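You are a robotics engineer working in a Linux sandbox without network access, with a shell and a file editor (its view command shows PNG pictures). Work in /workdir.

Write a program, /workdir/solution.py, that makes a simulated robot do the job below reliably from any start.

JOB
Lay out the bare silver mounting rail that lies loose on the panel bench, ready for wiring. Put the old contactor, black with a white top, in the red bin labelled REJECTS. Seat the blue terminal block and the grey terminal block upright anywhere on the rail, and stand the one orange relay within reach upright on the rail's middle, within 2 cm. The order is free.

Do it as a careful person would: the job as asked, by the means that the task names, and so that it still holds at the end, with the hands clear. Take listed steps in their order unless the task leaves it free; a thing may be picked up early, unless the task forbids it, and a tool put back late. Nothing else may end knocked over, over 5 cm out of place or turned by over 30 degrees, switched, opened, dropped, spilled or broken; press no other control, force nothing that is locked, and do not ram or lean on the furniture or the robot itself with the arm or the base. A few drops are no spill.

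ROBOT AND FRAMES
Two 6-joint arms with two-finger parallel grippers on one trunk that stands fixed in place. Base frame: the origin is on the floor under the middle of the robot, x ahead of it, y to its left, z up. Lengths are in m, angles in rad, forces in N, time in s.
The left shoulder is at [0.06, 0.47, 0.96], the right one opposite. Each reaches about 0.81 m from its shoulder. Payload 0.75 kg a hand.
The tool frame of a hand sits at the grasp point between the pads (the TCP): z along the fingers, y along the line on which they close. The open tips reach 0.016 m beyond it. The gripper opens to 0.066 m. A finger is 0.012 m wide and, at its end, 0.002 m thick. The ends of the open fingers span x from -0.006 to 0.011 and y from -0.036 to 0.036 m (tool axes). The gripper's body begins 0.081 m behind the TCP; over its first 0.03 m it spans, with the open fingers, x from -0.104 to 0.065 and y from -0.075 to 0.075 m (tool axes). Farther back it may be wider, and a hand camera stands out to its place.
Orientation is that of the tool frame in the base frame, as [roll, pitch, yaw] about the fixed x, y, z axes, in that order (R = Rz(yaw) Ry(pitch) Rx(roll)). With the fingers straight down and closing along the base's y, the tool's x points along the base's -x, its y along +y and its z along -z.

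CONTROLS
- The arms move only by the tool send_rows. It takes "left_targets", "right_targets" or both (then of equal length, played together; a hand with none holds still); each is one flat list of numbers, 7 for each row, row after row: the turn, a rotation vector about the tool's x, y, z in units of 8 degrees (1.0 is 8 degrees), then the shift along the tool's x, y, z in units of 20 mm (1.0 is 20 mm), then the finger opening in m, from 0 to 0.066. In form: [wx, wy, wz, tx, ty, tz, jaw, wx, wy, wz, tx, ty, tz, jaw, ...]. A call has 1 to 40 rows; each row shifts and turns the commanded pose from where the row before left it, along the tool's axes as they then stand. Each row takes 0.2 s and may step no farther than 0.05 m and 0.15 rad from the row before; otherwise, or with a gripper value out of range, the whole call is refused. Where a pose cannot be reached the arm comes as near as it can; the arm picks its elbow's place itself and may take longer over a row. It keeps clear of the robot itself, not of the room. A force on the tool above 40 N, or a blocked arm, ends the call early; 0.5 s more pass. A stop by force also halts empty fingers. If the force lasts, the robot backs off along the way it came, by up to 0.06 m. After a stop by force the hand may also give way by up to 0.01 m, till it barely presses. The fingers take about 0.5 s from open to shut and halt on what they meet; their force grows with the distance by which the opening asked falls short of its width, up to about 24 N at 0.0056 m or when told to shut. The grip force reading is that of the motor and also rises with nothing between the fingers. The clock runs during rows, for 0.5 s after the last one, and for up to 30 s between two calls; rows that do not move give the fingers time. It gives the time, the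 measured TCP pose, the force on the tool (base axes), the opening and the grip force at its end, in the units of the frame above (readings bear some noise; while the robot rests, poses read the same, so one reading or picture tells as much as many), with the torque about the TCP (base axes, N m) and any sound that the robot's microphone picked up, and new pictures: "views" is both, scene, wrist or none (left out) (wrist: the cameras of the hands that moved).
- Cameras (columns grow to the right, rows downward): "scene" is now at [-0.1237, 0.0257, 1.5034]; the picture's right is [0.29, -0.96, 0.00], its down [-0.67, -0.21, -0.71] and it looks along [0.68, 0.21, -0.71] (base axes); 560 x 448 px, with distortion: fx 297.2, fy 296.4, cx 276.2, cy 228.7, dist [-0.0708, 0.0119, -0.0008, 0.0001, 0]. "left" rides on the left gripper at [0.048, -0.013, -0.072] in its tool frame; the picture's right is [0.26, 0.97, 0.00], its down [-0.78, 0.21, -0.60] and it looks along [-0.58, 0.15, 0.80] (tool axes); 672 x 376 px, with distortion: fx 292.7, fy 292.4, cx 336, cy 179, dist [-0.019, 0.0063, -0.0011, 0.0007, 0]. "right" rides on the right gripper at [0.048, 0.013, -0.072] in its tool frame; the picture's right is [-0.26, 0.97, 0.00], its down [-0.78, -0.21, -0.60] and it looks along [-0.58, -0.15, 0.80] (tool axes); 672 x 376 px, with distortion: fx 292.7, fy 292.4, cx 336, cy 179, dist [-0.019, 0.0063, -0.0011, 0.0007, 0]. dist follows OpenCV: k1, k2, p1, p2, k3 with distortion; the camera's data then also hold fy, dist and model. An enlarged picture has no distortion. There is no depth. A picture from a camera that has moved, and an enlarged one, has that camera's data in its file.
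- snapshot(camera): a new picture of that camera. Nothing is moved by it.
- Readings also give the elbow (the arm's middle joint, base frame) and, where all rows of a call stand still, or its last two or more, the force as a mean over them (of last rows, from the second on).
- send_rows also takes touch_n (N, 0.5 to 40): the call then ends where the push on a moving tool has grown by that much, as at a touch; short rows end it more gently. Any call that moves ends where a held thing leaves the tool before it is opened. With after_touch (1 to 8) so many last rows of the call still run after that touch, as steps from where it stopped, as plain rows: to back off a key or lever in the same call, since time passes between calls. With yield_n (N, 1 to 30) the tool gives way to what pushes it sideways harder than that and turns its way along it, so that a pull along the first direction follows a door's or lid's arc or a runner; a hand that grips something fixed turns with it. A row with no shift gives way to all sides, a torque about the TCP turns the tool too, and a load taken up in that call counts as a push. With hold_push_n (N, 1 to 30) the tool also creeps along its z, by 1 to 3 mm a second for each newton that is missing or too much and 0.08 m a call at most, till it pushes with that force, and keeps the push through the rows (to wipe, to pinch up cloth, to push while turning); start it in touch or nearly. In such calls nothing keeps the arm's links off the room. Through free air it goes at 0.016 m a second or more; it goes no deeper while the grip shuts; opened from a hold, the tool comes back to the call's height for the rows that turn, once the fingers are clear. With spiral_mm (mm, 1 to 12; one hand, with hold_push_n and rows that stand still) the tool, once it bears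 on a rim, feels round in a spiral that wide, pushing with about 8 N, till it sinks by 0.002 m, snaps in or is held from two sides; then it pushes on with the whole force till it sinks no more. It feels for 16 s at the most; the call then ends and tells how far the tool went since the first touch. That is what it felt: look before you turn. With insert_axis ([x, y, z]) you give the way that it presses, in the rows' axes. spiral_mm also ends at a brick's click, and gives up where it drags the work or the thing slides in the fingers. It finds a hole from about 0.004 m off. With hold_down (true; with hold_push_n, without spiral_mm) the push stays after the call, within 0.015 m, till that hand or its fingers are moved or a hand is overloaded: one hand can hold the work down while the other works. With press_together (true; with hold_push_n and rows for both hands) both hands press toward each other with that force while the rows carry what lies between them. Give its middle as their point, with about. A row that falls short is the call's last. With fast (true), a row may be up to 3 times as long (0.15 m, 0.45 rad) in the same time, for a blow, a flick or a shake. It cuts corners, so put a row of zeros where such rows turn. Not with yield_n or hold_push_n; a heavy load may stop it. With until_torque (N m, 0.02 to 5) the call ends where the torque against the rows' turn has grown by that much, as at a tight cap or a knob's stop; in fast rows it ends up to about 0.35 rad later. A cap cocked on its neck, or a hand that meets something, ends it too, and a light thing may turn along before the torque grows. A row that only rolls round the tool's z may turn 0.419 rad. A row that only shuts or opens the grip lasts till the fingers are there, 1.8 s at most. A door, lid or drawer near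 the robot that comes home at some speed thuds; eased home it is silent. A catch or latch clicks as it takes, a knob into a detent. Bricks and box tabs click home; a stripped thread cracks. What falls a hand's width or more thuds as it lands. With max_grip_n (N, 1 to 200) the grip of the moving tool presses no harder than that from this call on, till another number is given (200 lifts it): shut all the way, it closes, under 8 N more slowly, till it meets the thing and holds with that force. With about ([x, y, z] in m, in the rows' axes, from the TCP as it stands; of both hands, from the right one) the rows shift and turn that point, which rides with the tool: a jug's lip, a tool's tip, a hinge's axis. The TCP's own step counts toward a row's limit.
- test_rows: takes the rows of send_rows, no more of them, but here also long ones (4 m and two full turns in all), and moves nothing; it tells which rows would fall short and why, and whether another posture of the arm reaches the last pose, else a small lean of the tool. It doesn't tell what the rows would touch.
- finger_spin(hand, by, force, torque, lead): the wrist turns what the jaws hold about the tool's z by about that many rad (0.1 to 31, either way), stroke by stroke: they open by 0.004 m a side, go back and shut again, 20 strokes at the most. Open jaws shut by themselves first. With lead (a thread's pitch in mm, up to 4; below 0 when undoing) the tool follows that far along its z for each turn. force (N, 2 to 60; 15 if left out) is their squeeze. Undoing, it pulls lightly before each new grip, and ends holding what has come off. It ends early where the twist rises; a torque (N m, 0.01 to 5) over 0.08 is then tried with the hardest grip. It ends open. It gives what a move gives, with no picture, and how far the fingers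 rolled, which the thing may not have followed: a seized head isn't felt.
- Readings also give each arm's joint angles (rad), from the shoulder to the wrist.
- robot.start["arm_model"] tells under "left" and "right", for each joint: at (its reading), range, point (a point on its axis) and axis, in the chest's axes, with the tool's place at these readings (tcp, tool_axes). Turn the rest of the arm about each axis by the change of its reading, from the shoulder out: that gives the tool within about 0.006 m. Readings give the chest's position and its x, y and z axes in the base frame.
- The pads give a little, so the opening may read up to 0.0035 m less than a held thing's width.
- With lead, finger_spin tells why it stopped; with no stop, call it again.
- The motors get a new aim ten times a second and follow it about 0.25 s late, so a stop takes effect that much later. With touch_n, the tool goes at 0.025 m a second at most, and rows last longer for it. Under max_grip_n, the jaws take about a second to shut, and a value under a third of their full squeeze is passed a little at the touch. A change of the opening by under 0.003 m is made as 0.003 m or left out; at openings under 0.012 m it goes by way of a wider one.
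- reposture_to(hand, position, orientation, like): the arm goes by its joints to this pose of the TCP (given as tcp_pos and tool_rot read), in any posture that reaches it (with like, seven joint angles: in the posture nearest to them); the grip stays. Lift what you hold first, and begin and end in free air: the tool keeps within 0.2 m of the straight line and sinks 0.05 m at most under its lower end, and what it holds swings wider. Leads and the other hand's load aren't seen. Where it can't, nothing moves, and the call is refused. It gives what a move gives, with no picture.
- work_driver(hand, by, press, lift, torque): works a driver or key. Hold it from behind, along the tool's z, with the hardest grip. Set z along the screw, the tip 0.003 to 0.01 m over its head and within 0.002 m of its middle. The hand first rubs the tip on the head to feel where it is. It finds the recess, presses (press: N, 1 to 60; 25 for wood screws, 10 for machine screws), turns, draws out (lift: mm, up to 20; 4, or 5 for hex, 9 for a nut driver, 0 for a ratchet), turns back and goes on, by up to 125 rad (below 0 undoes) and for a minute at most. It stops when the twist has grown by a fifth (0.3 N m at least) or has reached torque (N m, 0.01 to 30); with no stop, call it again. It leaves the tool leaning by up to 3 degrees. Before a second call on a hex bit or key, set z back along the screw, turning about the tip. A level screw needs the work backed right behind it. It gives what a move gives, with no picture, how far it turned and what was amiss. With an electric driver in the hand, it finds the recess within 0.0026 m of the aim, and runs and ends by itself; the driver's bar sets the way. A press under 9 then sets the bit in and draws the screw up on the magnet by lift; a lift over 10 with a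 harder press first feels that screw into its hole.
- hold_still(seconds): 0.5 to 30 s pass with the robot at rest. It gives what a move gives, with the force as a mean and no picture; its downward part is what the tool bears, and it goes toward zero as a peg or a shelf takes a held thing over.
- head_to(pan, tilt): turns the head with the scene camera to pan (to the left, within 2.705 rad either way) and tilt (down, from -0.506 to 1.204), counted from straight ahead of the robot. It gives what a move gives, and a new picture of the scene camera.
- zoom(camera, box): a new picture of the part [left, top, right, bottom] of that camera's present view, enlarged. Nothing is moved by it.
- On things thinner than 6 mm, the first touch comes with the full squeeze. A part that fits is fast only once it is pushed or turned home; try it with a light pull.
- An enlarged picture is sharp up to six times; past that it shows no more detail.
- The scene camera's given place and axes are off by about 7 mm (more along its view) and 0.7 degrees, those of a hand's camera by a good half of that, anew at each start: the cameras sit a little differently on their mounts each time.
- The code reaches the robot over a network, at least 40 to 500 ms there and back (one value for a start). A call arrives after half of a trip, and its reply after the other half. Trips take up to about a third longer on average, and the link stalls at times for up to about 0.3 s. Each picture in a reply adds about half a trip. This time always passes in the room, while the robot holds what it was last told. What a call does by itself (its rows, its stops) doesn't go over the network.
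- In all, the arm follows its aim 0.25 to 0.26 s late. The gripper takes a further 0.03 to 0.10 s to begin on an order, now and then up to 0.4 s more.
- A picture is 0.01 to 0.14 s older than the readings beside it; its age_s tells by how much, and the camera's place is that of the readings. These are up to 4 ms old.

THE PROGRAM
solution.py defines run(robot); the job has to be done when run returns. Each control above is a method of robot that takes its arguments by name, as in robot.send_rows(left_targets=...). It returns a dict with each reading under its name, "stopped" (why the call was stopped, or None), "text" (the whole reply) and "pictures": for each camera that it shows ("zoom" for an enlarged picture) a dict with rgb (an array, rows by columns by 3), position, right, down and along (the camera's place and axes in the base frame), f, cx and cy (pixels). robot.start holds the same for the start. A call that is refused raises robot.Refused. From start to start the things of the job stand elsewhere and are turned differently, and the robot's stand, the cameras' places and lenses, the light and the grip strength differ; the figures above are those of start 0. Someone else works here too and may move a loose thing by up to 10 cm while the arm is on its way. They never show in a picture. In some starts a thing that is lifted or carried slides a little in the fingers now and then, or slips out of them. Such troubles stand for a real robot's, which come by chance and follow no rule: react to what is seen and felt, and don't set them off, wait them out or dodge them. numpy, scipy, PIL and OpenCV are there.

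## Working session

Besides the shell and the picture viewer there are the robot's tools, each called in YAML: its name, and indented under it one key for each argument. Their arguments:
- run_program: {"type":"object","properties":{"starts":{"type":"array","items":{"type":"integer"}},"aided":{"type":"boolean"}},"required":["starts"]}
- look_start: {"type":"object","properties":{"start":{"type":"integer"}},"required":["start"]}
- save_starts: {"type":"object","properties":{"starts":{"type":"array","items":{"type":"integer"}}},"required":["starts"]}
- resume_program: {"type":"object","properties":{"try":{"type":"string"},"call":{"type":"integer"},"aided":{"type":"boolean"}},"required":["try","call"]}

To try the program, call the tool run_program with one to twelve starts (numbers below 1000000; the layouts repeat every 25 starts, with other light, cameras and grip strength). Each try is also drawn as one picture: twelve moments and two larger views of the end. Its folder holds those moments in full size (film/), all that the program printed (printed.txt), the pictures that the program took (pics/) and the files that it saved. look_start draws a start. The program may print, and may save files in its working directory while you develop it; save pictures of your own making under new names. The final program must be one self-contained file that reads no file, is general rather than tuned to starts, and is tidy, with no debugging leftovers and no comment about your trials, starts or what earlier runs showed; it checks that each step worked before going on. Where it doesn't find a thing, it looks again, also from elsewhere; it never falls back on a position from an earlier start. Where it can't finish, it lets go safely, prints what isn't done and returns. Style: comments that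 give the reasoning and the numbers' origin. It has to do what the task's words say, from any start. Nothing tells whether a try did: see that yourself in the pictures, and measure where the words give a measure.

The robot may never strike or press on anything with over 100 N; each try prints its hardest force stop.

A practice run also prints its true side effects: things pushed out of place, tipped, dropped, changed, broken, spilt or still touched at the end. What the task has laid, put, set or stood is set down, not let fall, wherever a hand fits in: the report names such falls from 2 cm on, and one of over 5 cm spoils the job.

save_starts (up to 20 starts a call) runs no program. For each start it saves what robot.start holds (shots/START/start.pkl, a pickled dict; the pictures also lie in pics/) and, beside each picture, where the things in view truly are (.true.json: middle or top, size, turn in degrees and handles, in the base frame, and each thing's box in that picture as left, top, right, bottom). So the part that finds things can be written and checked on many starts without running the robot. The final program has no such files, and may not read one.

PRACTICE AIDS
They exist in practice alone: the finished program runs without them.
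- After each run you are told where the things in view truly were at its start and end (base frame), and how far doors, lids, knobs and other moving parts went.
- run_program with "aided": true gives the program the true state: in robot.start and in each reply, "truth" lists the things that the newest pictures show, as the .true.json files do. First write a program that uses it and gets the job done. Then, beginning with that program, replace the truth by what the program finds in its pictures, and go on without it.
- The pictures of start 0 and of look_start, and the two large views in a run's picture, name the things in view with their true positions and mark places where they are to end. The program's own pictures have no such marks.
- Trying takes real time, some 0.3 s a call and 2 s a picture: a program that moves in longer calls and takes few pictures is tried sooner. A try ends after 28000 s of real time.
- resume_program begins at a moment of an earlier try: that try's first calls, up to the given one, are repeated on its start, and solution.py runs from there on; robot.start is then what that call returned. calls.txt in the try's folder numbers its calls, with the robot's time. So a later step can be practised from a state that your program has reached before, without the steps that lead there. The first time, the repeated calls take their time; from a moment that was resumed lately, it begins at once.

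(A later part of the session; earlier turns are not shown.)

View /workdir/runs/025_start235/film.png

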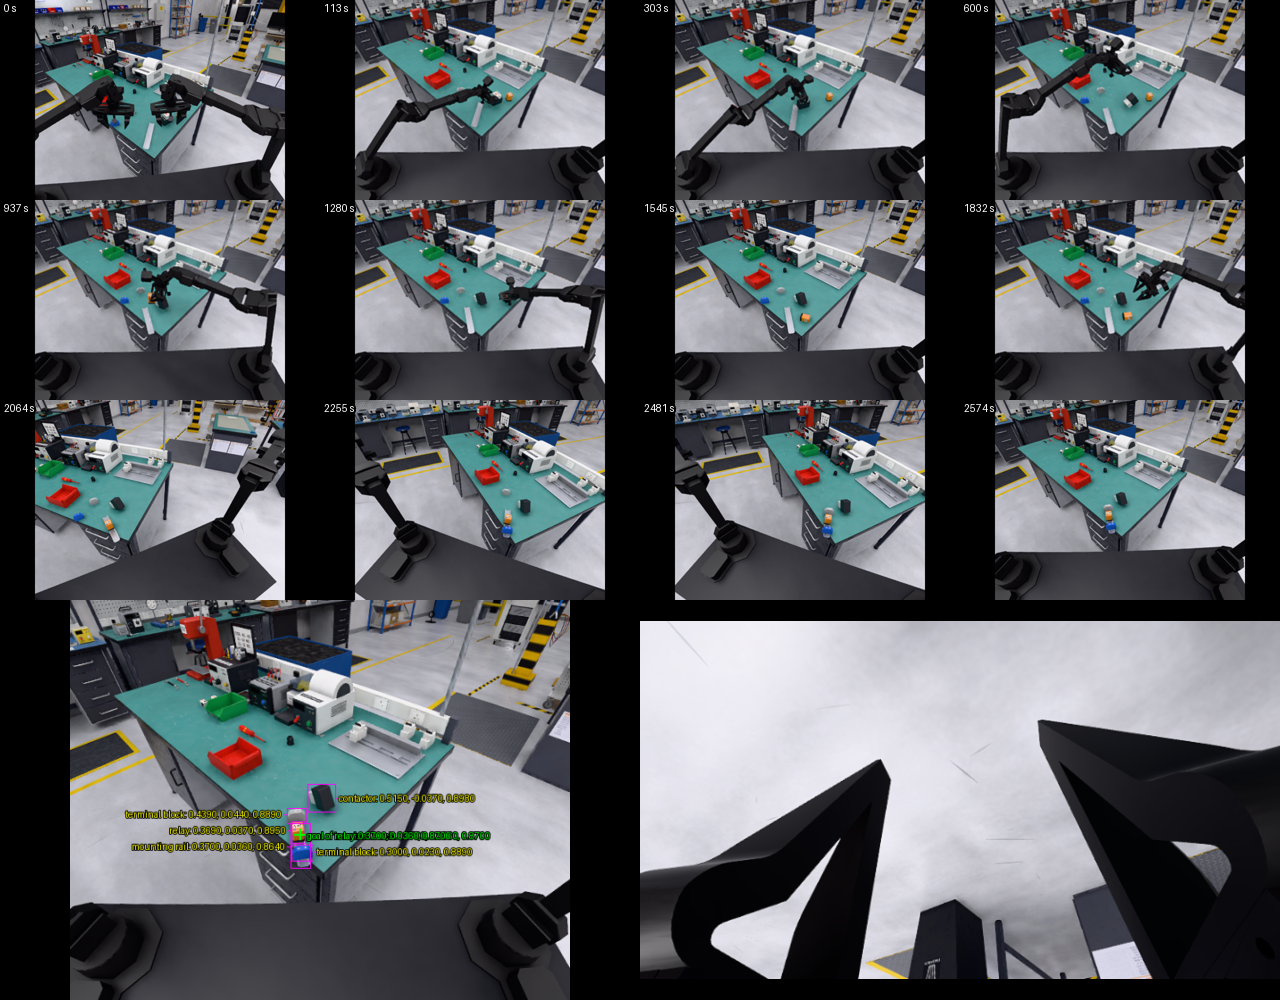

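```bash
cd /workdir; diff dev/src_v017/4_hand.py src/4_hand.py; cat dev/t_plan.py; cat dev/rep.py; cat dev/util.py
```

```text
23a24,25
> ELBOW_SHARE = 0.35       # of the shoulder's lift; an elbow that goes along by less drifts off its lifting edge
> MOST_STOPS = 12          # in one move; a stretched, loaded shoulder breaks loose at about every other go
30a33,45
> def persistent(move):
>     """For moves through free air. Friction alone may stop them (see Hand.stairs): they are taken up again."""
>     @wraps(move)
>     def again(*args):
>         for _ in range(MOST_STOPS):
>             try:
>                 return move(*args)
>             except Trouble as trouble:
>                 print(f"Going on, though {trouble}.")
>         return move(*args)
>     return again
> 
> 
102c117,118
<         self.mount = inv(self.reading) @ View(robot.start["pictures"][side]).pose
---
>         self.view = View(robot.start["pictures"][side])          # the newest picture
>         self.mount = inv(self.reading) @ self.view.pose
200c216,217
<         turns, the one that lifts going first: the hand strays upward only, by rise at the most.
---
>         turns, the one that lifts going first: the hand strays upward only, by about rise. A lifting
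>         shoulder takes the elbow along by its share.
203a221
>         elbow = elbow - ELBOW_SHARE * np.minimum(shoulder, 0)
215c233,235
<             angles[:, 1:] = angles[0, 1:] + change * np.clip(np.linspace(0, 2, len(piece))[:, None] - (change > 0), 0, 1)
---
>             up = np.minimum(change, min(change[0], 0) * np.array([1, ELBOW_SHARE]))
>             rising, sinking = np.clip(np.linspace(0, 2, len(piece))[:, None] - np.array([[[0]], [[1]]]), 0, 1)
>             angles[:, 1:] = angles[0, 1:] + rising * up + sinking * (change - up)
281c301,302
<                 if angles[index, 2] < STRETCHED and ways[1] != ways[2]:
---
>                 idle, busy = (2, 1) if abs(ahead[:, 1]).max() > abs(ahead[:, 2]).max() else (1, 2)
>                 if angles[index, 2] < STRETCHED and (ways[1] != ways[2] or (busy == 1 and ways[1] < 0)):
284,285c305
<                     # most, the elbow is led past its band's unsure edge, by 3 mm at the hand.
<                     idle, busy = (2, 1) if abs(ahead[:, 1]).max() > abs(ahead[:, 2]).max() else (1, 2)
---
>                     # most, the elbow is led past its band's unsure edge: by 3 mm at the hand, twice that loaded.
288c308
<                     wanted[2] -= 0.01 * (ways[1] < 0)
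---
>                     wanted[2] -= (0.02 if self.held in SAG else 0.01) * (ways[1] < 0)
322c342,344
<         return self.follow([leg for path in paths for leg in self.stairs(path, 1.5 * step)], step, touching)
---
>         # Each stair has the shoulder break loose anew, so they are small only for close work.
>         rise = 0.1 if step > FINE_STEP or self.held in SAG else 1.5 * step
>         return self.follow([leg for path in paths for leg in self.stairs(path, rise)], step, touching)
327a350
>     @persistent
349a373
>     @persistent
359c383
<             wanted = end_gaps + 0.4 * norm(across[:, None, :3, 3] - ends[:, :3, 3], axis=2) - 0.003
---
>             wanted = end_gaps + 0.4 * norm(across[:, None, :2, 3] - ends[:, :2, 3], axis=2) - 0.003
363a388
>     @persistent
377,380c402,407
<         if self.is_parked():
<             self.go(self.gate, self.raised(pose, HIGH), pose)
<         else:
<             self.travel(pose)
---
>         try:
>             if self.is_parked():
>                 return self.go(self.gate, self.raised(pose, HIGH), pose)
>         except Trouble as trouble:
>             print(f"Going on, though {trouble}.")
>         return self.travel(pose)
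381a409
>     @persistent
392a421
>     @persistent
401,403c430,432
<         view = View(self.send([self.command], views="wrist")["pictures"][self.side], close=True)
<         view.pose = self.mount
<         return view
---
>         self.view = View(self.send([self.command], views="wrist")["pictures"][self.side], close=True)
>         self.view.pose = self.mount
>         return self.view
440a470,493
>     def things_around(self, pose):
>         """The mapped things, then the fingers and what they hold with the hand at a pose."""
>         things = things_of(self.bench.poses) + [(finger_shape(round(self.width, 4)), pose)]
>         return things + ([(SHAPES[self.held], pose @ self.grip)] if self.held else [])
> 
>     def outlines_from(self, view, pose):
>         """Set the view to the hand at a pose; returns the outlines of the mapped things that would show."""
>         view.pose, things = pose @ self.mount, self.things_around(pose)
>         lines = {name: outline(view, things, k) for k, name in enumerate(self.bench.poses)}
>         return {name: line for name, line in lines.items() if line}
> 
>     def vantage(self, pose, name):
>         """A clear pose from which a thing shows well: this one, else drawn in and aside to see past the load."""
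>         ways = [(0, 0, 0)] + [(-back, side * back, 0) for back in (0.04, 0.07, 0.1) for side in (1, -1)]
>         best = (-1, None)
>         for way in ways @ self.arm_frames(pose)[:3, :3].T:
>             choice = self.lifted_clear(shifted(pose, way), 0.025)
>             line = self.outlines_from(copy(self.view), choice).get(name)
>             count = len(line.points) if line and self.wrist_allows(choice[None]).all() else 0
>             best = max(best, (count, choice), key=lambda found: found[0])
>             if count >= 2 * FEWEST_POINTS:
>                 break
>         return best[1]
> 
453,455c506
<         first = things_of(self.bench.poses) + [(finger_shape(round(self.width, 4)), guess)]
<         if self.held:
<             first.append((SHAPES[self.held], guess @ self.grip))
---
>         first, lines = self.things_around(guess), self.outlines_from(view, guess)
457,459c508
<         view.pose = guess @ self.mount
<         lines = [outline(view, first, k) for k in range(len(names))]
<         counts = {name: len(line.points) for name, line in zip(names, lines) if line}
---
>         counts = {name: len(line.points) for name, line in lines.items()}
463c512
<         depth = np.median(view.project(carry(first[chief][1], lines[chief].points))[1])
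---
>         depth = np.median(view.project(carry(first[chief][1], lines[names[chief]].points))[1])
466c515
<         shifts.insert(0 if far else 1, best_shift(view, lines[chief], radius, 2 + radius // 40)[0])
---
>         shifts.insert(0 if far else 1, best_shift(view, lines[names[chief]], radius, 2 + radius // 40)[0])
from util import *
import json,os
extra={21:(0.7,0.322,36),15:(0.805,0.389,133),16:(0.701,0.252,120),19:(0.661,0.192,0),20:(0.705,0.18,81),0:(0.651,0.287,102),1:(0.724,0.213,67),2:(0.704,0.15,134),6:(0.715,0.334,165)}
P0,top,cl=pickle.load(open('map_25.pkl','rb'))
def setup(s):
    th={}
    for c in ['scene','left','right']:
        for t in json.load(open(f'../shots/{s}/pics/000_{c}.true.json'))['things']: th[(t['name'],tuple(t.get('centre',t.get('top',()))))]=t
    tp=truth_poses(th.values())
    if 'bin' not in tp:
        x,y,a=extra.get(s,(0.68,0.25,17*s)); tp['bin']=pose_of((x,y,BENCH_Z),turn((0,0,a*DEG)))
    class R:
        start=pickle.load(open(f'../shots/{s}/start.pkl','rb'))
        class Refused(Exception): pass
        def reposture_to(**k): raise R.Refused()
    b=Bench(R); b.poses=tp; b.top=top if s!=12 else pickle.load(open('map_37.pkl','rb'))[1]
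    return b,[Hand(R,k,b) for k in SHOULDERS]
if __name__=='__main__':
  for s in [int(a) for a in sys.argv[1:]] or range(25):
    b,hands=setup(s); o='';t0=time.time()
    tot=0
    for k in range(9):
        names=[n for n in BASES if not b.is_done(n)]
        if not names: break
        for n in (names if os.environ.get('FIXED') else best_order(names,b,hands)):
            m=Planner(n,b.poses[n],b,hands).from_bench()
            if m.hand: break
        if m.hand is None: o+=' NONE';break
        T=tool_at(b.poses[n],m.grasp); G=m.goal@m.grasp.tool
        rr=lambda T,h: 1e3*max(norm(m.hand.wrist_of(T)),norm(m.hand.wrist_of(shifted(backed(T,0.015),h*UP))))
        o+=f' | {n[:3]} {m.hand.side[0]}{m.cost:.0f}/g{m.grasp.cost:.0f}/{np.degrees(np.arcsin(T[2,0]))*-1:.0f}/{rr(T,0.02):.0f}>{rr(G,0.075 if m.base=="bin" else 0.02):.0f}'+('' if m.base else '*')
        if not o.count(n[:3])>1: tot+=m.cost
        b.poses[n]=m.goal
    print(s,f'{tot:.0f}',o,f'{time.time()-t0:.0f}s',flush=True)
import sys,glob,re
for d in sorted(glob.glob(f'/workdir/runs/{sys.argv[1]}_*'),key=lambda d:int(d.split('start')[1])):
    L=open(d+'/dev.txt').read().split('\n'); o=[]
    for l in L:
        if l.startswith('MOVE'):
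            m=re.match(r'MOVE (\w+).* (left|right) cost (\S+) w(\d+) gc(\S+) skew (\S+) tilt (\S+) reach (\S+) -> (\w+)',l); o.append(f'{m[1][:4]}/{m[2][0]} c{float(m[3]):.0f} t{m[7]}'+(f' w56' if m[4]=='56' else '')+(f' s{m[6]}' if m[6] not in('0','-0') else '')+('>spot' if m[9]=='None' else ''))
        elif 'TROUBLE' in l: o.append('['+l.strip()[8:60]+']')
        elif 'Error' in l: o.append(l)
        elif 'UNSEEN' in l: o.append('unseen')
        elif 'SHORT' in l: o.append('short')
        elif 'MISSING' in l: o.append('MISSING')
    last=[l for l in L if l.startswith('survey')][-1:] or ['']
    print(d.split('start')[1],'L',int(d.split('start')[1])%25,'done',last[0].count('DONE'),'|',', '.join(o))
import sys,pickle,glob,time,json; sys.path.insert(0,'/workdir/dev')
from sol import *
from mont import mont
np.set_printoptions(precision=1,suppress=True,linewidth=170)
def truth_poses(tr):
    out={};bl=[]
    for t in tr:
        c=t.get('centre',t.get('top')); n=t['name']
        if n not in('contactor','terminal block','mounting rail','relay','rejects bin','picking bin'): continue
        T=pose_of((c[0],c[1],BENCH_Z),turn((0,0,np.radians(t['yaw']))))
        if n=='terminal block': bl.append(T)
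        else: out[{'mounting rail':'rail','rejects bin':'bin','picking bin':'bin'}.get(n,n)]=T
    if len(bl)==2: out['blue block'],out['grey block']=bl
    return out
def draw(view,things,scale=1):
    im=cv2.resize(np.clip(view.rgb[:,:,::-1],0,255).astype(np.uint8),None,fx=scale,fy=scale,interpolation=cv2.INTER_CUBIC)
    for k in range(len(things)):
        o=outline(view,things,k)
        if o is None: continue
        t,ok=find_edges(view,o,3)
        for uv,g,tt in zip(o.pixels,ok,t):
            p=((uv+0.5)*scale-0.5).round().astype(int)
            cv2.circle(im,tuple(int(v) for v in p),1,(0,255,255) if g and abs(tt)<1.5 else (255,0,255),-1)
    return im
def yaw(T): return np.degrees(np.arctan2(T[1,0],T[0,0]))
def replay(f):
    (state,poses,focus,k),pic,reply=pickle.load(open(f,'rb'))
    pic=dict(pic); pic['rgb']=cv2.imdecode(pic['rgb'],1)
    class R:
        start={'head pan, tilt':[0,0]}
        def send_rows(**k): return {**reply,'pictures':{state['side']:pic}}
    b=Bench(R); b.poses=poses
    h=Hand.__new__(Hand); vars(h).update(state); h.robot=R; h.bench=b
    def picture():
        h.note(reply); h.v=View(pic,close=True); h.v.pose=h.mount; return h.v
    h.picture=picture
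    return h,focus,k
def shown(h):
    T=h.v.pose@inv(h.mount)
    return things_of(h.bench.poses)+[(finger_shape(round(h.width,4)),T)]+([(SHAPES[h.held],T@h.grip)] if h.held else [])
def load_pic(f):
    d=json.load(open(f[:-4]+'.json')); d['rgb']=cv2.imread(f)[:,:,::-1].copy(); return d
```

```bash
cd /workdir; for d in runs/017_* runs/016_* runs/015_*; do [ -f $d/dev.txt ] || continue; echo "== $d: $(awk '/^MOVE/{c=($2=="contactor"); if(c) printf "\n   take %s tilt %s r%s->%s:", $3, $(NF-6), $(NF-4), $(NF-2)} /fingers 0 /{h=1; if(c) printf " GRIP"} /^  fingers [1-9]/{h=0; if(c) printf " OPEN"} /^    go/{if(c&&h){for(i=1;i<=NF;i++) if($i ~ /^d[0-9]+$/) printf " %s", $i}} /ANCHOR.*stopped/{printf " STOP%s", (c&&h)?"":"(light)"}' $d/dev.txt)"; done | cut -c1-250
```

```text
== runs/017_start200: 
   take left tilt 37 r0.537->bin: GRIP d551 d542 d522 d519 d512 OPEN
== runs/017_start201: 
   take right tilt reach r->->[: GRIP d473 d500 d488 d483 d477 d476 OPEN
   take left tilt 53 r0.507->bin: GRIP d490 d549 d543 d539 d533 OPEN
== runs/017_start202: 
   take left tilt 60 r0.559->bin: GRIP d535 d538 d501 d542 d542 d541 d542 OPEN
   take left tilt 60 r0.559->bin: GRIP STOP d571 d550 d537 d525 d522 d528 d526 d569 d552 d543 d538 d536 d533 d532 d569 d549 d551 d544 d540 d546 OPEN
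== runs/017_start203: 
   take right tilt reach r->->[: GRIP d526 d416 d413 d408 d403 d403 OPEN
   take left tilt 52 r0.549->bin: GRIP d535 d494 d495 d504 d499 d498 d492 d497 d498 OPEN
== runs/017_start204: 
   take right tilt 15 r0.516->None: GRIP d525 d500 d493 d488 d485 d482 OPEN
   take left tilt 23 r0.515->bin: GRIP d522 d534 d528 d522 d518 d517 OPEN
== runs/017_start206: 
   take left tilt reach r->->[692.7: GRIP d528 d516 d536 d536 d540 d535 OPEN
== runs/017_start207: 
   take left tilt 60 r0.573->bin: GRIP STOP STOP STOP STOP STOP d577 d575 d575 d576 OPEN
   take left tilt 60 r0.573->bin: GRIP d573 d545 d534 d533 d529 OPEN
== runs/017_start208: 
   take left tilt 45 r0.545->bin: GRIP d529 d493 d487 d477 d474 OPEN
== runs/017_start209: 
   take left tilt -52 r0.558->bin: GRIP d551 d542 d540 d537 d537 OPEN
== runs/017_start210: 
   take right tilt reach r->->[: GRIP d517 d491 d493 d497 d493 d492 OPEN
   take left tilt 60 r0.517->bin: GRIP STOP OPEN
   take left tilt -52 r0.511->bin: GRIP d511 d576 d558 d554 d551 OPEN STOP(light) STOP(light) STOP(light) STOP(light) STOP(light)
== runs/017_start215: 
   take right tilt 60 r0.550->None: GRIP d552 d511 d509 d508 d504 d494 d493 OPEN
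   take left tilt 53 r0.548->bin: GRIP d556 d589 STOP STOP STOP d569 d592 STOP STOP STOP STOP STOP STOP STOP STOP OPEN
   take right tilt 45 r0.537->None:
   take right tilt 45 r0.537->None:
   take right tilt 45 r0.539->None:
   take right tilt 45 r0.542->None:
   take right tilt -37 r0.589->None:
   take right tilt -53 r0.569->None:
   take right tilt 45 r0.578->None:
   take right tilt -53 r0.570->None:
   take right tilt 45 r0.488->None:
   take right tilt reach r->->[:
   take right tilt reach r->->[:
   take right tilt reach r->->[:
   take right tilt -53 r0.574->None:
   take right tilt -53 r0.575->None:
   take right tilt -53 r0.572->None:
   take right tilt 60 r0.558->None:
   take right tilt 60 r0.562->None:
   take right tilt -53 r0.576->None:
   take right tilt 60 r0.561->None:
== runs/017_start220: 
   take right tilt reach r->->[: GRIP d543 d372 d392 d387 d384 d383 OPEN
   take left tilt -53 r0.543->bin: GRIP d540 d549 d545 d541 d540 OPEN STOP(light)
== runs/016_start141: 
   take left tilt 45 r0.522->bin:
   take left tilt -45 r0.506->bin: GRIP d510 d572 d561 d564 d564 OPEN
== runs/016_start144: 
   take left tilt -52 r0.576->bin: GRIP STOP STOP STOP STOP STOP STOP OPEN
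   take left tilt 52 r0.551->bin: GRIP d550 d538 d535 d529 d524 d527 OPEN
== runs/015_start111: 
   take left tilt -37 r0.546->bin: GRIP d547 d527 d514 d511 d508 OPEN
== runs/015_start115: 
   take right tilt -52 r0.564->None:
   take right tilt -52 r0.564->None: GRIP d568 d572 d556 d556 d557 d557 d555 d553 OPEN
   take left tilt reach r->->[789.3: GRIP d543 STOP d572 STOP d571 d482 d484 d481 d477 d476 OPEN
   take left tilt reach r->->[789.3: GRIP d474 d473 d475 d470 d467 d467 OPEN
   take left tilt reach r->->[789.3: GRIP d470 d599 STOP STOP STOP STOP STOP d596 d593 OPEN
== runs/015_start119: 
   take left tilt -52 r0.568->bin: GRIP STOP d602 STOP STOP STOP STOP d598 d593 d594 d592 OPEN
   take left tilt 45 r0.551->bin: GRIP d561 d561 d556 d545 d547 d545 d545 OPEN
== runs/015_start120: 
   take right tilt reach r->->[: GRIP d544 d354 d378 d376 d372 d371 OPEN
   take left tilt -45 r0.520->bin: GRIP STOP OPEN
   take left tilt 45 r0.545->bin: GRIP d555 STOP STOP STOP STOP STOP STOP OPEN STOP(light)
```

```bash
cd /workdir/dev; export OMP_NUM_THREADS=1; (timeout 500 python3 t_plan.py 0 1 2 3 4 5 6 7 8 9 10 11 12 > o1.txt &  timeout 500 python3 t_plan.py 13 14 15 16 17 18 19 20 21 22 23 24 > o2.txt; wait); cat o1.txt o2.txt
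```

```text
0 31  | con l9/g0/38/545>536 | rel r3/g0/30/488>540 | gre r14/g8/38/553>499 | blu r6/g0/38/558>535 16s
1 54  | con r31/g0/45/432>539* | con l13/g1/45/530>556 | blu r3/g0/30/545>456 | rel r2/g0/22/531>459 | gre r18/g7/45/575>510 39s
2 47  | con l19/g3/60/546>542 | rel r3/g0/30/531>541 | gre r10/g0/45/554>569 | blu l15/g10/30/547>533 19s
3 53  | con r21/g0/30/464>515* | con l6/g1/45/397>532 | rel r3/g0/30/398>532 | gre r15/g4/45/576>547 | blu l14/g4/30/557>569 50s
4 37  | con r24/g1/38/437>544* | con l3/g0/22/486>541 | rel r7/g0/30/561>487 | gre r3/g0/23/530>529 | blu l3/g0/38/501>536 61s
5 24  | con l3/g1/22/523>534 | gre l12/g0/45/586>499 | rel r5/g0/22/523>563 | blu l4/g0/30/455>544 15s
6 25  | con l7/g1/45/526>539 | rel r5/g0/45/479>531 | gre r12/g7/37/561>482 | blu l2/g0/22/462>527 12s
7 45  | con l20/g1/60/576>543 | gre l16/g4/38/597>462 | rel r6/g0/45/556>429 | blu l2/g0/22/491>526 22s
8 31  | con l6/g1/45/532>507 | rel r3/g0/30/547>443 | gre r12/g0/45/586>415 | blu r9/g2/23/574>461 14s
9 38  | con l20/g0/-53/556>543 | gre l4/g0/38/543>536 | rel r6/g0/45/452>548 | blu r9/g0/45/381>569 16s
10 55  | con r25/g1/38/457>544* | con l6/g1/45/451>531 | blu l3/g0/15/524>538 | gre l24/g7/38/590>566 | rel r2/g0/22/478>523 44s
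11 42  | con l7/g0/-38/545>530 | gre r24/g10/45/572>518 | blu l8/g2/22/572>440 | rel r3/g0/22/522>535 25s
12 6  | con l2/g0/-0/530>393 | rel l2/g0/15/540>380 | gre l1/g0/-0/521>397 | blu l1/g0/-8/429>482 22s
13 41  | con r26/g1/-53/466>543* | con l4/g0/22/464>552 | rel r1/g0/22/530>516 | gre r11/g7/30/558>417 | blu l3/g0/30/486>535 67s
14 37  | con l13/g1/45/542>560 | blu l4/g0/-15/488>564 | gre r17/g4/38/589>490 | rel r3/g0/30/524>544 15s
15 82  | blu l2/g0/15/477>540 | gre l20/g7/38/578>556 | rel r3/g0/30/507>544 | con r58/g1/60/550>516* | con l33/g1/-52/529>578 55s
16 132  | con l23/g2/45/512>576 | blu l5/g0/30/486>564 | gre r83/g18/60/595>524* | gre l30/g7/30/530>593 | rel r21/g0/15/536>524* | rel l6/g2/30/513>553 53s
17 41  | con l9/g1/52/537>552 | rel r11/g0/45/589>504 | gre r18/g7/38/591>454 | blu l2/g0/30/475>535 11s
18 38  | con r22/g0/38/505>534* | con l4/g0/30/496>534 | gre r4/g0/30/545>454 | rel r4/g0/38/539>408 | blu l8/g0/30/575>475 51s
19 43  | con l18/g1/-53/573>524 | gre r11/g0/45/567>554 | blu l9/g0/37/562>536 | rel r5/g0/-37/504>509 14s
20 88  | con r29/g0/38/536>527* | con l13/g1/-52/434>549 | gre r43/g12/60/585>589 | rel r7/g2/30/449>550 | blu l9/g2/45/523>532 45s
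21 54  | con l10/g1/-45/523>544 | blu l2/g0/7/531>490 | gre l24/g0/45/593>596 | rel r18/g0/38/545>516* | rel l1/g0/15/533>501 26s
22 28  | con l12/g0/45/541>543 | blu l2/g0/22/468>523 | rel r3/g0/30/452>545 | gre r12/g7/38/546>447 15s
23 18  | con l7/g1/-45/465>523 | rel r4/g0/30/500>555 | gre r4/g0/38/457>535 | blu l3/g0/15/493>545 17s
24 44  | con r14/g1/53/493>562 | blu r3/g0/-22/544>532 | rel r1/g0/15/515>543 | gre r25/g7/30/571>529 17s
```

```bash
cd /workdir; ls -l --time-style=full-iso runs/025_start235/dev.txt runs/025_start240/dev.txt runs/025_start235/film.png; cat src/3_bench.py; sed -n 1,224p src/1_shapes.py
```

```text
-rw-r--r-- 1 agent agent   56182 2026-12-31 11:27:25.837661451 +0000 runs/025_start235/dev.txt
-rw-r--r-- 1 agent agent 1418373 1970-01-01 00:00:00.000000000 +0000 runs/025_start235/film.png
-rw-r--r-- 1 agent agent   22161 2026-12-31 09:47:02.602791841 +0000 runs/025_start240/dev.txt


# ---------------------------------------------------------------- the map of the bench

SHOULDERS = {"left": np.array([0.06, 0.47, 0.96]), "right": np.array([0.06, -0.47, 0.96])}
HEAD_TILT = 0.8          # looks at the bench 0.5 m ahead
CLUTTER_HEIGHT = 0.04    # taken for whatever else lies on the mat (tools, a cable gland, a base plate)

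# A grid of places on the bench's plane, and those that an arm's 0.81 m could get to.
CELL = 0.003
GRID = np.stack(np.meshgrid(np.arange(0.1, 1.0, CELL), np.arange(-1.0, 1.1, CELL), BENCH_Z,
                            indexing="ij"), -1)[:, :, 0]
IN_REACH = np.min([norm(GRID - shoulder, axis=2) for shoulder in SHOULDERS.values()], axis=0) < 0.81


class Trouble(Exception):
    """A step did not go as planned."""


def cells_of(points):
    """Grid rows and columns of points, ready for indexing."""
    return tuple(np.clip(np.rint((points[..., k] - GRID[0, 0, k]) / CELL), 0, GRID.shape[k] - 1).astype(np.int32)
                 for k in (0, 1))


def hull_cells(points):
    """The cells within the convex hull of points, seen from above."""
    mask = np.zeros(GRID.shape[:2], np.uint8)
    cv2.fillConvexPoly(mask, cv2.convexHull(np.column_stack(cells_of(points)[::-1])), 1)
    return mask > 0


def distance_to(mask):
    return CELL * cv2.distanceTransform(1 - mask.astype(np.uint8), cv2.DIST_L2, 5)


def mat_cells(view):
    """The cells where the picture shows bare mat, and all of the bench's top that lies between them."""
    pixels, depth = view.project(GRID)
    bare = (depth > 0) & view.shows(pixels) & (view.paint_at(TEAL, pixels) > 0.5)
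    count, labels, stats, _ = cv2.connectedComponentsWithStats((distance_to(~bare) > CELL).astype(np.uint8))
    if count < 2:
        return bare, np.zeros_like(bare)
    return bare, hull_cells(GRID[labels == 1 + stats[1:, cv2.CC_STAT_AREA].argmax()])


class Obstacles:
    """What stands on the bench, taken as columns from the bench up to each solid's top."""

    def __init__(self, poses, clutter):
        layers = {BENCH_Z + CLUTTER_HEIGHT: clutter}
        for name, pose in poses.items():
            for solid in SHAPES[name].solids:
                corners = carry(pose, solid)
                top = np.ceil(corners[:, 2].max() / 0.002) * 0.002
                layers[top] = hull_cells(corners) | layers.get(top, False)
        self.layers = [(top, distance_to(mask)) for top, mask in layers.items() if mask.any()]

    def gap(self, points, above=0.0):
        """Each point's distance to the nearest column that reaches higher than above; 0.1 at most."""
        cells, heights = cells_of(points), points[..., 2].astype(np.float32)
        squares = np.full(heights.shape, 0.01, np.float32)
        for top, distances in self.layers:
            if top > above:
                squares = np.minimum(squares, distances[cells] ** 2 + np.maximum(heights - np.float32(top), 0) ** 2)
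        return np.sqrt(squares)


class Bench:
    """Where the things are, as the scene camera sees them. A thing in a hand is not in the map."""

    def __init__(self, robot):
        self.robot = robot
        self.poses = {}
        self.pan = robot.start["head pan, tilt"][0]
        self.top = np.zeros(GRID.shape[:2], bool)
        self.clutter = np.zeros(GRID.shape[:2], bool)
        self.scene = None
        self.seen_close = None       # a thing that a hand has just seen better than the next survey can

    def obstacles(self, without=None):
        return Obstacles(self.others(without), self.clutter)

    def others(self, name):
        return {other: pose for other, pose in self.poses.items() if other != name}

    def turn_head(self, pan):
        self.scene = View(self.robot.head_to(pan=float(pan), tilt=HEAD_TILT)["pictures"]["scene"])

    def aim(self):
        """Find the bench's top and face the part of it that is within reach."""
        for pan in (self.pan, 0.7, -0.7):
            self.turn_head(pan)
            self.top |= mat_cells(self.scene)[1]
            if (self.top & IN_REACH).sum() * CELL ** 2 > 0.1:
                break
        if not (self.top & IN_REACH).any():
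            raise Trouble("the bench is not in sight")
        middle = GRID[self.top & IN_REACH].mean(0) - self.scene.pose[:3, 3]
        self.pan = np.arctan2(middle[1], middle[0])
        self.turn_head(self.pan)
        self.top = hull_cells(GRID[self.top | mat_cells(self.scene)[1]])

    def enlarged(self, points):
        """A new scene picture, enlarged to the part that shows these points."""
        pixels = np.clip(self.scene.project(points)[0], 0, self.scene.size)
        low, high = np.maximum(pixels.min(0) - 8, 0), np.minimum(pixels.max(0) + 8, self.scene.size)
        return View(self.robot.zoom(camera="scene", box=[int(v) for v in (*low, *high)])["pictures"]["zoom"])

    def overview(self):
        places = GRID[self.top & IN_REACH]
        return self.enlarged(np.concatenate([places, places + 0.08 * UP]))

    def level_under(self, name, pose):
        """The height of what a thing at this place must be resting on."""
        if name in ("bin", "rail"):
            return BENCH_Z
        if "bin" in self.poses:
            x, y, _ = carry(inv(self.poses["bin"]), middle_of(name, pose))
            if abs(x) < 0.07 and abs(y) < 0.08:
                return BENCH_Z + BIN_FLOOR
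        if "rail" in self.poses:
            x, y, _ = carry(inv(self.poses["rail"]) @ pose, SHAPES[name].frame).T
            if ((np.abs(x) < 0.097) & (np.abs(y) < 0.013)).any() or (y.min() < 0 < y.max() and abs(x.mean()) < 0.1):
                return BENCH_Z + RAIL_TOP
        return BENCH_Z

    def settle(self, view, name, pose, known=False):
        """Fit a thing near this pose, resting on whatever lies there; returns (score, pose)."""
        others = things_of(self.others(name))
        score, pose = refine(view, name, pose, others, known=known)
        rise = self.level_under(name, pose) - lowest_of(name, pose)
        if abs(rise) > 0.001:
            # Slide it along the line of sight, which leaves its picture as it is.
            middle = middle_of(name, pose)
            place = view.at_height(view.project(middle)[0], middle[2] + rise)
            score, pose = refine(view, name, shifted(pose, place - middle), others, known=known)
        return score, pose

    def seek(self, view, name, around=None):
        """Search the bench within reach, or only near a place; returns (score, pose)."""
        region = IN_REACH & (distance_to(self.top) < 0.012)
        if around is not None:
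            region &= norm(GRID - around, axis=2) < 0.2
        score, pose = search(view, name, things_of(self.others(name)), lambda places: region[cells_of(places)])
        return (score, pose) if pose is None else self.settle(view, name, pose)

    def update(self, view, names, anywhere=True, least=LIKELY):
        """Find the named things in a picture: where they were, else nearby, else anywhere.

        Only a part can have got farther than nearby, by falling from a hand on the way.
        """
        scores, sought_among = {}, {}
        for _ in range(2):         # twice, as a half hidden thing matches only once its screen is known
            for name in names:
                last = self.poses.get(name)
                best = (0.0, None) if last is None else self.settle(view, name, last, known=True)
                if best[0] < CLEAN and sought_among.get(name) != set(self.others(name)):
                    sought_among[name] = set(self.others(name))
                    if last is not None:
                        nearby = self.seek(view, name, last[:3, 3])
                        best = nearby if merit(nearby) > merit(best) + 0.03 else best
                    if best[0] < LIKELY and anywhere and (last is None or name in BASES):
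                        best = max(best, self.seek(view, name), key=merit)
                scores[name] = best[0]
                if best[0] > least:
                    self.poses[name] = best[1]
        return scores

    def glance(self):
        """Bring the map up to date with an arm in the picture: what it hides stays as it was."""
        return self.update(self.overview(), list(self.poses), anywhere=False, least=SURE)

    def survey(self):
        """Map the bench, with the arms out of the picture."""
        view = self.overview()
        scores = self.update(view, [name for name in SHAPES if name != self.seen_close])
        self.seen_close = None
        for name in [name for name in self.poses if scores.get(name, 1) < SURE]:
            # A weak match gets a second chance, enlarged further.
            around = middle_of(name, self.poses[name]) + np.array(box(*[both(SHAPES[name].radius + 0.04)] * 2, [0]))
            scores[name] = max(scores[name], self.update(self.enlarged(around), [name], anywhere=False)[name])
            if scores[name] <= LIKELY and name in BASES:
                del self.poses[name]
        self.find_clutter(view)
        return scores

    def missing(self):
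        return [name for name in SHAPES if name not in self.poses]

    def find_clutter(self, view):
        """Clutter is what is neither mat nor a known thing, and over 12 mm wide (unlike scratches)."""
        bare, top = mat_cells(view)
        known = ~top
        for name, pose in self.poses.items():
            known |= hull_cells(view.at_height(view.project(carry(pose, SHAPES[name].corners))[0], BENCH_Z))
        unknown = ~bare & (distance_to(known) > 0.008)
        self.clutter = unknown & (distance_to(distance_to(~unknown) > 0.007) < 0.01)

    def is_done(self, name):
        """Whether a part is where the job wants it, with some room to spare."""
        if name not in self.poses or BASES[name] not in self.poses:
            return False
        pose = inv(self.poses[BASES[name]]) @ self.poses[name]
        x, y, _ = np.abs(middle_of(name, pose))
        if name == "contactor":
            return x < 0.055 and y < 0.065 and lowest_of(name, pose) < 0.015
        if lean_of(pose) > 10 * DEG or pose[2, 3] < RAIL_TOP / 2:
            return False
        if name == "relay":
            return x < 0.014 and y < 0.008
        return x < 0.091 and y < 0.012 and abs(pose[0, 0]) < np.sin(30 * DEG)
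"""Lay out a mounting rail: contactor into the rejects bin, relay and two terminal blocks onto the rail.

How it works
- Every part is known by its shape and colours. Its pose is found by laying the shape's outline on
  the colour edges of a picture.
- The scene camera gives a map of the bench. The arms' readings are millimetres and degrees off, so
  close to the work the hand camera finds the hand itself in that map, and the last steps of a grasp
  or a set-down go by what it sees.
- A planner picks hand, grasp and goal so that the arm reaches and the hand stays clear. What one
  grasp cannot do (too far, or fallen over) is done by way of a free spot on the bench.
- After each move the bench is surveyed anew, and the next move follows from what is seen.

Units are m and rad; poses are 4 x 4 matrices in the base frame.
"""
from collections import namedtuple
from copy import copy
from functools import lru_cache, wraps

import cv2
import numpy as np
from numpy.linalg import inv, norm
from scipy.spatial import ConvexHull
from scipy.spatial.transform import Rotation

# ---------------------------------------------------------------- geometry

UP = np.array([0.0, 0.0, 1.0])
FINGERS_DOWN = np.diag([-1.0, 1.0, -1.0])
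DEG = np.pi / 180


def turn(vector):
    return Rotation.from_rotvec(np.asarray(vector, float)).as_matrix()


def turn_vector(matrix):
    return Rotation.from_matrix(matrix[..., :3, :3]).as_rotvec()


def pose_of(place=(0, 0, 0), axes=np.eye(3)):
    pose = np.eye(4)
    pose[:3, :3], pose[:3, 3] = axes, place
    return pose


def shifted(pose, by):
    return pose_of(by) @ pose


def carry(pose, points):
    """Points given in the frame of a pose (or of a stack of poses), in the base frame."""
    pose = np.asarray(pose)
    if pose.ndim == 2:
        return np.asarray(points) @ pose[:3, :3].T + pose[:3, 3]
    return np.asarray(points) @ pose[:, :3, :3].transpose(0, 2, 1) + pose[:, None, :3, 3]


def angle_between(a, b):
    return norm(turn_vector(a[:3, :3].T @ b[:3, :3]))


def lean_of(pose):
    """Angle between a thing's own up and the vertical."""
    return np.arccos(np.clip(pose[..., 2, 2], -1, 1))


def levelled(pose, up=UP):
    """A thing's axes, turned the least that makes one of them parallel to up."""
    axes = pose[:3, :3]
    nearest = max([*axes.T, *-axes.T], key=lambda axis: axis @ up)
    return Rotation.align_vectors([up], [nearest])[0].as_matrix() @ axes


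def wrap(angle):
    return (angle + np.pi) % (2 * np.pi) - np.pi


def ramp(value, zero, one):
    return np.clip((value - zero) / (one - zero), 0, 1)


def tool_axes(heading, tilt, roll=0.0):
    """Fingers down, then swung by tilt toward heading. With tilt > 0 the hand camera is underneath."""
    return Rotation.from_euler("ZYX", [heading, -tilt, roll]).as_matrix() @ FINGERS_DOWN


# ---------------------------------------------------------------- shapes

BLUE, ORANGE, RED, LIGHT, DARK, TEAL = range(6)


class Shape:
    """A rigid thing made of convex solids of one paint each.

    Only the first `traced` solids give outline edges; the rest merely hide what is behind them.
    """

    def __init__(self, solids, traced=None):
        self.solids = [np.array(corners, float) for corners, _ in solids]
        self.paints = [paint for _, paint in solids]
        self.faces, ends, edge_paints = [], [], []
        for index, (corners, paint) in enumerate(zip(self.solids, self.paints)):
            planes = ConvexHull(corners).equations
            planes = planes[np.unique(np.round(planes, 5) + 0.0, axis=0, return_index=True)[1]]
            self.faces.append(planes)
            if traced is None or index < traced:
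                # Two corners that share two faces are the ends of an edge.
                on = (np.abs(corners @ planes[:, :3].T + planes[:, 3]) < 1e-6).astype(int)
                pairs = np.argwhere(np.triu(on @ on.T >= 2, 1))
                ends.extend(corners[pairs])
                edge_paints.extend([paint] * len(pairs))
        self.edges, self.edge_paints = np.array(ends), np.array(edge_paints)
        self.corners = np.concatenate(self.solids)
        self.middle = (self.corners.min(0) + self.corners.max(0)) / 2
        self.radius = norm(self.corners - self.middle, axis=1).max()
        # Points along the edges, for clearance tests.
        self.frame = np.unique(np.round(np.concatenate(
            [np.linspace(a, b, int(norm(b - a) / 0.015) + 2) for a, b in self.edges]), 3), axis=0)


def both(value):
    return -value, value


def box(xs, ys, zs):
    return [(x, y, z) for x in xs for y in ys for z in zs]


def bevelled(x, y, bevel, z):
    """The corners of a level rectangle with its four corners cut off."""
    return [(a * (x - cut), b * (y - bevel + cut), z)
            for a in (1, -1) for b in (1, -1) for cut in (0, bevel)]


def block_shape(paint):
    return Shape([(box(both(0.028), both(0.008), (0, 0.0276))
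                   + box(both(0.016), both(0.008), (0.0437,)), paint)])


def rail_shape():
    """A 35 x 7.5 mm top-hat rail that lies on its web, so things stand on its two flanges."""
    def strips(ys, zs, paint):
        return [(box(both(0.0997), side * np.array(ys), zs), paint) for side in (1, -1)]

    # From outside its shiny walls mirror the mat, so they count as mat and give no outline.
    return Shape([(box(both(0.0997), both(0.0122), (0, 0.001)), LIGHT)]
                 + strips((0.0118, 0.0124), (0.001, 0.0062), LIGHT) + strips((0.0118, 0.0175), (0.0062, 0.0072), LIGHT)
                 + strips((0.0124, 0.0132), (0, 0.0062), TEAL), traced=5)


def bin_shape():
    """Two side walls, back, floor, the low front lip (toward -y) and the hook at the back."""
    profile = [(0.0803, 0), (0.0803, 0.069), (-0.0616, 0.069), (-0.0879, 0.031), (-0.0803, 0)]
    solids = [[(side * x, y, z) for x in (0.0685, 0.0725) for y, z in profile] for side in (1, -1)]
    solids += [box(both(0.0725), (0.0755, 0.0803), (0, 0.069)),
               box(both(0.0725), both(0.0803), (0, 0.003)),
               [(x, y + wall, z) for x in both(0.0725) for y, z in profile[3:] for wall in (0, 0.004)],
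               box(both(0.0596), (0.0803, 0.0905), (0.058, 0.0685))]
    return Shape([(corners, RED) for corners in solids])


@lru_cache(maxsize=None)
def finger_shape(opening):
    """Both fingers in the tool frame: their last 31 mm exactly, the rest as a generous hull."""
    tip = ((-0.0009, 0.0091), (0.0, 0.001), (0.0161,))
    waist = ((-0.012, 0.0152), (0.0031, 0.0152), (-0.015,))
    root = ((-0.024, 0.030), (0.004, 0.036), (-0.048, -0.064))
    return Shape([([(x, side * (opening / 2 + y), z) for x, y, z in box(*a) + box(*b)], DARK)
                  for a, b in ((tip, waist), (waist, root)) for side in (1, -1)], traced=2)


# The parts' dimensions, measured from enlarged pictures. Each origin is the middle of the foot.
SHAPES = {
    "bin": bin_shape(),
    "blue block": block_shape(BLUE),
    "contactor": Shape([
        (box(both(0.022), both(0.0368), (0, 0.0504)), DARK),
        (box(both(0.022), both(0.0205), (0.0504, 0.0785)), LIGHT)]),
    "relay": Shape([
        (bevelled(0.0175, 0.0175, 0.0005, 0) + bevelled(0.0175, 0.0175, 0.0005, 0.0106), DARK),
        (bevelled(0.0175, 0.0175, 0.003, 0.0106) + bevelled(0.0175, 0.0175, 0.003, 0.052)
         + bevelled(0.0151, 0.0151, 0.003, 0.0542), ORANGE)]),
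    "rail": rail_shape(),
    "grey block": block_shape(LIGHT),
}
BASES = {"contactor": "bin", "relay": "rail", "grey block": "rail", "blue block": "rail"}    # where each goes
BENCH_Z = 0.86        # height of the panel bench's top
RAIL_TOP = 0.0075     # the flanges, above the bench
BIN_FLOOR = 0.003     # the bin's floor, above the bench

# The ways a thing can rest: the turn from upright, and after which turn about the vertical it
# looks the same again. Upright comes first.
Rest = namedtuple("Rest", "axes period")
UPRIGHT, ON_Y, ON_X, UPENDED = (turn(v) for v in
                                ((0, 0, 0), (np.pi / 2, 0, 0), (0, np.pi / 2, 0), (np.pi, 0, 0)))
OBLONG_RESTS = [Rest(UPRIGHT, np.pi), Rest(ON_Y, 2 * np.pi), Rest(ON_X, 2 * np.pi), Rest(UPENDED, np.pi)]
RESTS = {
    "bin": [Rest(UPRIGHT, 2 * np.pi)],
    "rail": [Rest(UPRIGHT, np.pi)],
    "relay": [Rest(UPRIGHT, np.pi / 2), Rest(ON_Y, 2 * np.pi), Rest(UPENDED, np.pi / 2)],
    "contactor": OBLONG_RESTS, "blue block": OBLONG_RESTS, "grey block": OBLONG_RESTS,
}


def resting(name, axes, x, y, level=BENCH_Z):
    """The pose of a thing with these axes, its middle over (x, y) and its lowest point at level."""
    shape = SHAPES[name]
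    middle = axes @ shape.middle
    return pose_of((x - middle[0], y - middle[1], level - (shape.corners @ axes[2]).min()), axes)


def middle_of(name, pose):
    return carry(pose, SHAPES[name].middle)


def lowest_of(name, pose):
    return carry(pose, SHAPES[name].corners)[:, 2].min()


def apart(name, pose, other):
    """How far a thing's corners lie from those at another pose; turns that look alike count for nothing."""
    corners = SHAPES[name].corners
    return norm(carry(pose, corners)[:, None] - carry(other, corners), axis=2).min(1).max()
```

```bash
cd /workdir; sed -n 215,391p src/2_vision.py; sed -n 262,284p src/4_hand.py
```

```text
    play maps a thing's index, or "camera", to how far it may be off: three shifts and three turns,
    in the base frame's axes. The camera (view.pose, changed in place) turns about pivot, and the
    riding things go with it. Only the used things' edges count. shift, in pixels, is a first guess
    of where they lie. Each round seeks the edges within its reach and solves by Gauss-Newton, with
    Cauchy weights against stray edges.
    """
    things, first, first_camera = list(things), list(things), view.pose
    keys = list(play)
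    spread = np.concatenate([play[key] for key in keys])
    change = np.zeros(len(spread))
    used = [k for k in range(len(things)) if k not in riding] if used is None else used
    pivot = first_camera[:3, 3] if pivot is None else pivot

    def moved(pose, about, by):
        return pose_of(about + by[:3], turn(by[3:])) @ pose_of(-about) @ pose

    for reach in reaches if shift is None else (None, *reaches):
        matches = []
        for index in used:
            line = outline(view, things, index)
            if line is not None and reach is None:
                matches.append((index, line.points, line.normals, line.pixels + shift))
            elif line is not None:
                offsets, found = find_edges(view, line, reach)
                edges = line.pixels + offsets[:, None] * line.normals
                matches.append((index, line.points[found], line.normals[found], edges[found]))
        for _ in range(4):
            matrix, pull = np.diag(spread ** -2), -change / spread ** 2
            for index, points, normals, edges in matches:
                pose = things[index][1]
                points = carry(pose, points)
                pixels, depth = view.project(points)
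                misses = ((edges - pixels) * normals).sum(1)
                slope = np.column_stack([normals * view.focal, -(normals * (pixels - view.centre)).sum(1)])
                slope = slope / depth[:, None] @ view.pose[:3, :3].T
                jacobian = np.zeros((len(misses), len(keys), 6))
                if index in play:
                    jacobian[:, keys.index(index)] = np.hstack([slope, np.cross(points - pose[:3, 3], slope)])
                if "camera" in play:
                    slot = keys.index("camera")
                    arm = points - pivot - change[6 * slot:6 * slot + 3]
                    jacobian[:, slot] = -np.hstack([slope, np.cross(arm, slope)])
                jacobian = jacobian.reshape(len(misses), len(spread))
                # Points of one edge share their error, so each counts as a fraction of a measurement.
                weights = np.full(len(misses), 0.02) if reach is None \
                    else (0.5 / reach) / (1 + (4 * misses / reach) ** 2)
                matrix += jacobian.T @ (jacobian * weights[:, None])
                pull += jacobian.T @ (weights * misses)
            change += np.linalg.solve(matrix, pull)
            for key, by in zip(keys, change.reshape(-1, 6)):
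                if key == "camera":
                    view.pose = moved(first_camera, pivot, by)
                    for index in riding:
                        things[index] = first[index][0], moved(first[index][1], pivot, by)
                else:
                    things[key] = first[key][0], moved(first[key][1], first[key][1][:3, 3], by)
    return things


def level_play(shift, spin):
    """Play for a thing that stays on its level, as it rests."""
    return np.array([shift, shift, 1e-6, 1e-6, 1e-6, spin])


def free_play(shift, spin):
    return np.repeat([shift, spin], 3)


# ---------------------------------------------------------------- finding things

# Agreements: one that no other pose would beat, a good match, and the least that is believed.
CLEAN, SURE, LIKELY = 0.93, 0.8, 0.55
KEY_PAINT = {"bin": RED, "blue block": BLUE, "relay": ORANGE,
             "contactor": LIGHT, "rail": LIGHT, "grey block": LIGHT}


def things_of(poses):
    return [(SHAPES[name], pose) for name, pose in poses.items()]


def refine(view, name, pose, others, play=level_play(0.02, 0.3), reaches=(8, 5, 3, 3), known=False):
    """Fit one thing among the others, which may hide it; returns (score, pose).

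    A sliver proves little, so the score fades as less than half of the outline stays unhidden. But
    nor does it speak against a thing that is known to have been there: that one stays likely.
    """
    things = fit(view, [(SHAPES[name], pose)] + others, {0: play}, reaches, used=[0])
    score, count = agreement(view, things, 0)
    whole = outline(view, things[:1], 0)
    if whole is None or count < 10:
        return (LIKELY + 0.05 if known and whole and len(whole.points) > 3 * count else 0.0), pose
    return score * max(ramp(count / len(whole.points), 0.1, 0.45), SURE * known), things[0][1]


def merit(found):
    """Of a (score, pose). A thing is taken to have fallen over only if that fits clearly better."""
    return -1 if found[1] is None else found[0] - 0.08 * (lean_of(found[1]) > 0.5)


def seeds_for(view, name, others, allowed):
    """Places about 35 mm apart where the thing's paint shows and no other thing accounts for it."""
    shape = SHAPES[name]
    mask = ((view.paints[KEY_PAINT[name]] > 0.5) & (view.rgb.max(2) > 70)).astype(np.uint8)
    if KEY_PAINT[name] == LIGHT:
        # Light patches over 90 mm across (floor, base plate, printer) are none of the parts.
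        width = int(0.09 * view.focal[0] / view.project(view.at_height(view.size / 2, BENCH_Z))[1])
        if 3 < width < 120:
            disc = cv2.getStructuringElement(cv2.MORPH_ELLIPSE, (width, width))
            mask -= cv2.morphologyEx(mask, cv2.MORPH_OPEN, disc) & mask
    mask = cv2.erode(mask, np.ones((3, 3), np.uint8))
    pixels = 2.0 * np.argwhere(mask[::2, ::2])[:, ::-1]
    height = 0.06 if name == "contactor" else shape.middle[2]        # where the key paint is
    places = view.at_height(pixels, BENCH_Z + height)
    keep = allowed(places)
    keep[keep] = view.first_hits(pixels[keep], others)[1] != KEY_PAINT[name]
    places, seeds = places[keep], []
    spacing = 0.08 if name == "bin" else 0.035
    while len(places):
        cells, which, counts = np.unique(np.floor(places[:, :2] / spacing), axis=0,
                                         return_inverse=True, return_counts=True)
        if counts.max() < 3:
            break
        seed = places[which.ravel() == counts.argmax()].mean(0)
        seed = places[norm(places - seed, axis=1) < 1.5 * spacing].mean(0) * 0.5 + seed * 0.5
        seeds.append(seed)
        gone = (norm(places - seed, axis=1) < spacing) | (which.ravel() == counts.argmax())
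        places = places[~gone]
    return seeds[:40]


def stands_out(view, name, pose, others):
    """Whether a match lies within the picture and has mat (or bin) about it, unlike a patch of floor."""
    line = outline(view, [(SHAPES[name], pose)] + others, 0)
    if line is None or view.shows(view.project(carry(pose, SHAPES[name].frame))[0]).mean() < 0.8:
        return False
    beyond = line.pixels + 3 * line.normals
    return (view.paint_at(TEAL, beyond) + view.paint_at(RED, beyond)).mean() > 0.15


def search(view, name, others, allowed):
    """Seek a thing wherever allowed(places) holds, upright first; returns (score, pose)."""
    shape = SHAPES[name]
    seeds = seeds_for(view, name, others, allowed)
    spin = {"rail": 6, "bin": 10}.get(name, 15) * DEG
    best = (0.0, None)
    for rest in RESTS[name]:
        guesses = []
        for seed in seeds:
            scale = view.focal[0] / view.project(seed)[1]                # pixels a metre
            radius = int(scale * (0.06 if name == "bin" else 0.035)) + 2
            for yaw in np.arange(0, rest.period - 1e-6, spin):
                axes = turn(yaw * UP) @ rest.axes
                pose = resting(name, axes, *seed[:2])
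                line = outline(view, [(shape, pose)], 0, spacing=3)
                if line is None or len(line.points) < 10:
                    continue
                shift, score = best_shift(view, line, radius, stride=max(2, radius // 12))
                middle = middle_of(name, pose)
                place = view.at_height(view.project(middle)[0] + shift, middle[2])
                guesses.append((score, resting(name, axes, *place[:2])))
        tried = []
        for score, pose in sorted(guesses, key=lambda guess: -guess[0]):
            if score < 0.2 or len(tried) == 8:
                break
            if any(norm((pose - other)[:3, 3]) < 0.012 and angle_between(pose, other) < 1.5 * spin
                   for other in tried):
                continue
            tried.append(pose)
            found = refine(view, name, pose, others)
            if (merit(found) > merit(best) and allowed(middle_of(name, found[1])[None])[0]
                    and stands_out(view, name, found[1], others)):
                best = found
        if best[0] > CLEAN:
            break
    return best

            self.command = self.reading        # off by the joints' give at most, which the moves learn

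    def send(self, commands, **options):
        """Play commanded poses, one a row; returns the last reply."""
        for first in range(0, len(commands), 40):              # the most rows in a call
            poses = np.array([self.command, *commands[first:first + 40]])
            hops = inv(poses[:-1]) @ poses[1:]
            rows = np.column_stack([turn_vector(hops) / (8 * DEG), hops[:, :3, 3] / 0.02, [self.opening] * len(hops)])
            try:
                reply = self.robot.send_rows(**{f"{self.side}_targets": rows.ravel().tolist()}, **options)
            except self.robot.Refused as refusal:
                raise Trouble(f"the {self.side} arm refused a move ({refusal})") from refusal
            self.note(reply)
            # A row out of reach ends the call too. The joints' give accounts for 0.07 m at the most.
            cut_short = (reply["stopped"] or "out of reach" in reply["text"]
                         or norm((poses[-1] - self.reading)[:3, 3]) > 0.09)
            self.command = poses[-1]
            if cut_short:
                self.anchor()
            if self.held and self.width < NARROWEST_HOLD:
                raise Slipped(f"the {self.held} slipped out")
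            if cut_short:
                raise Trouble(f"the {self.side} arm {'was stopped' if reply['stopped'] else 'fell short'}")
```

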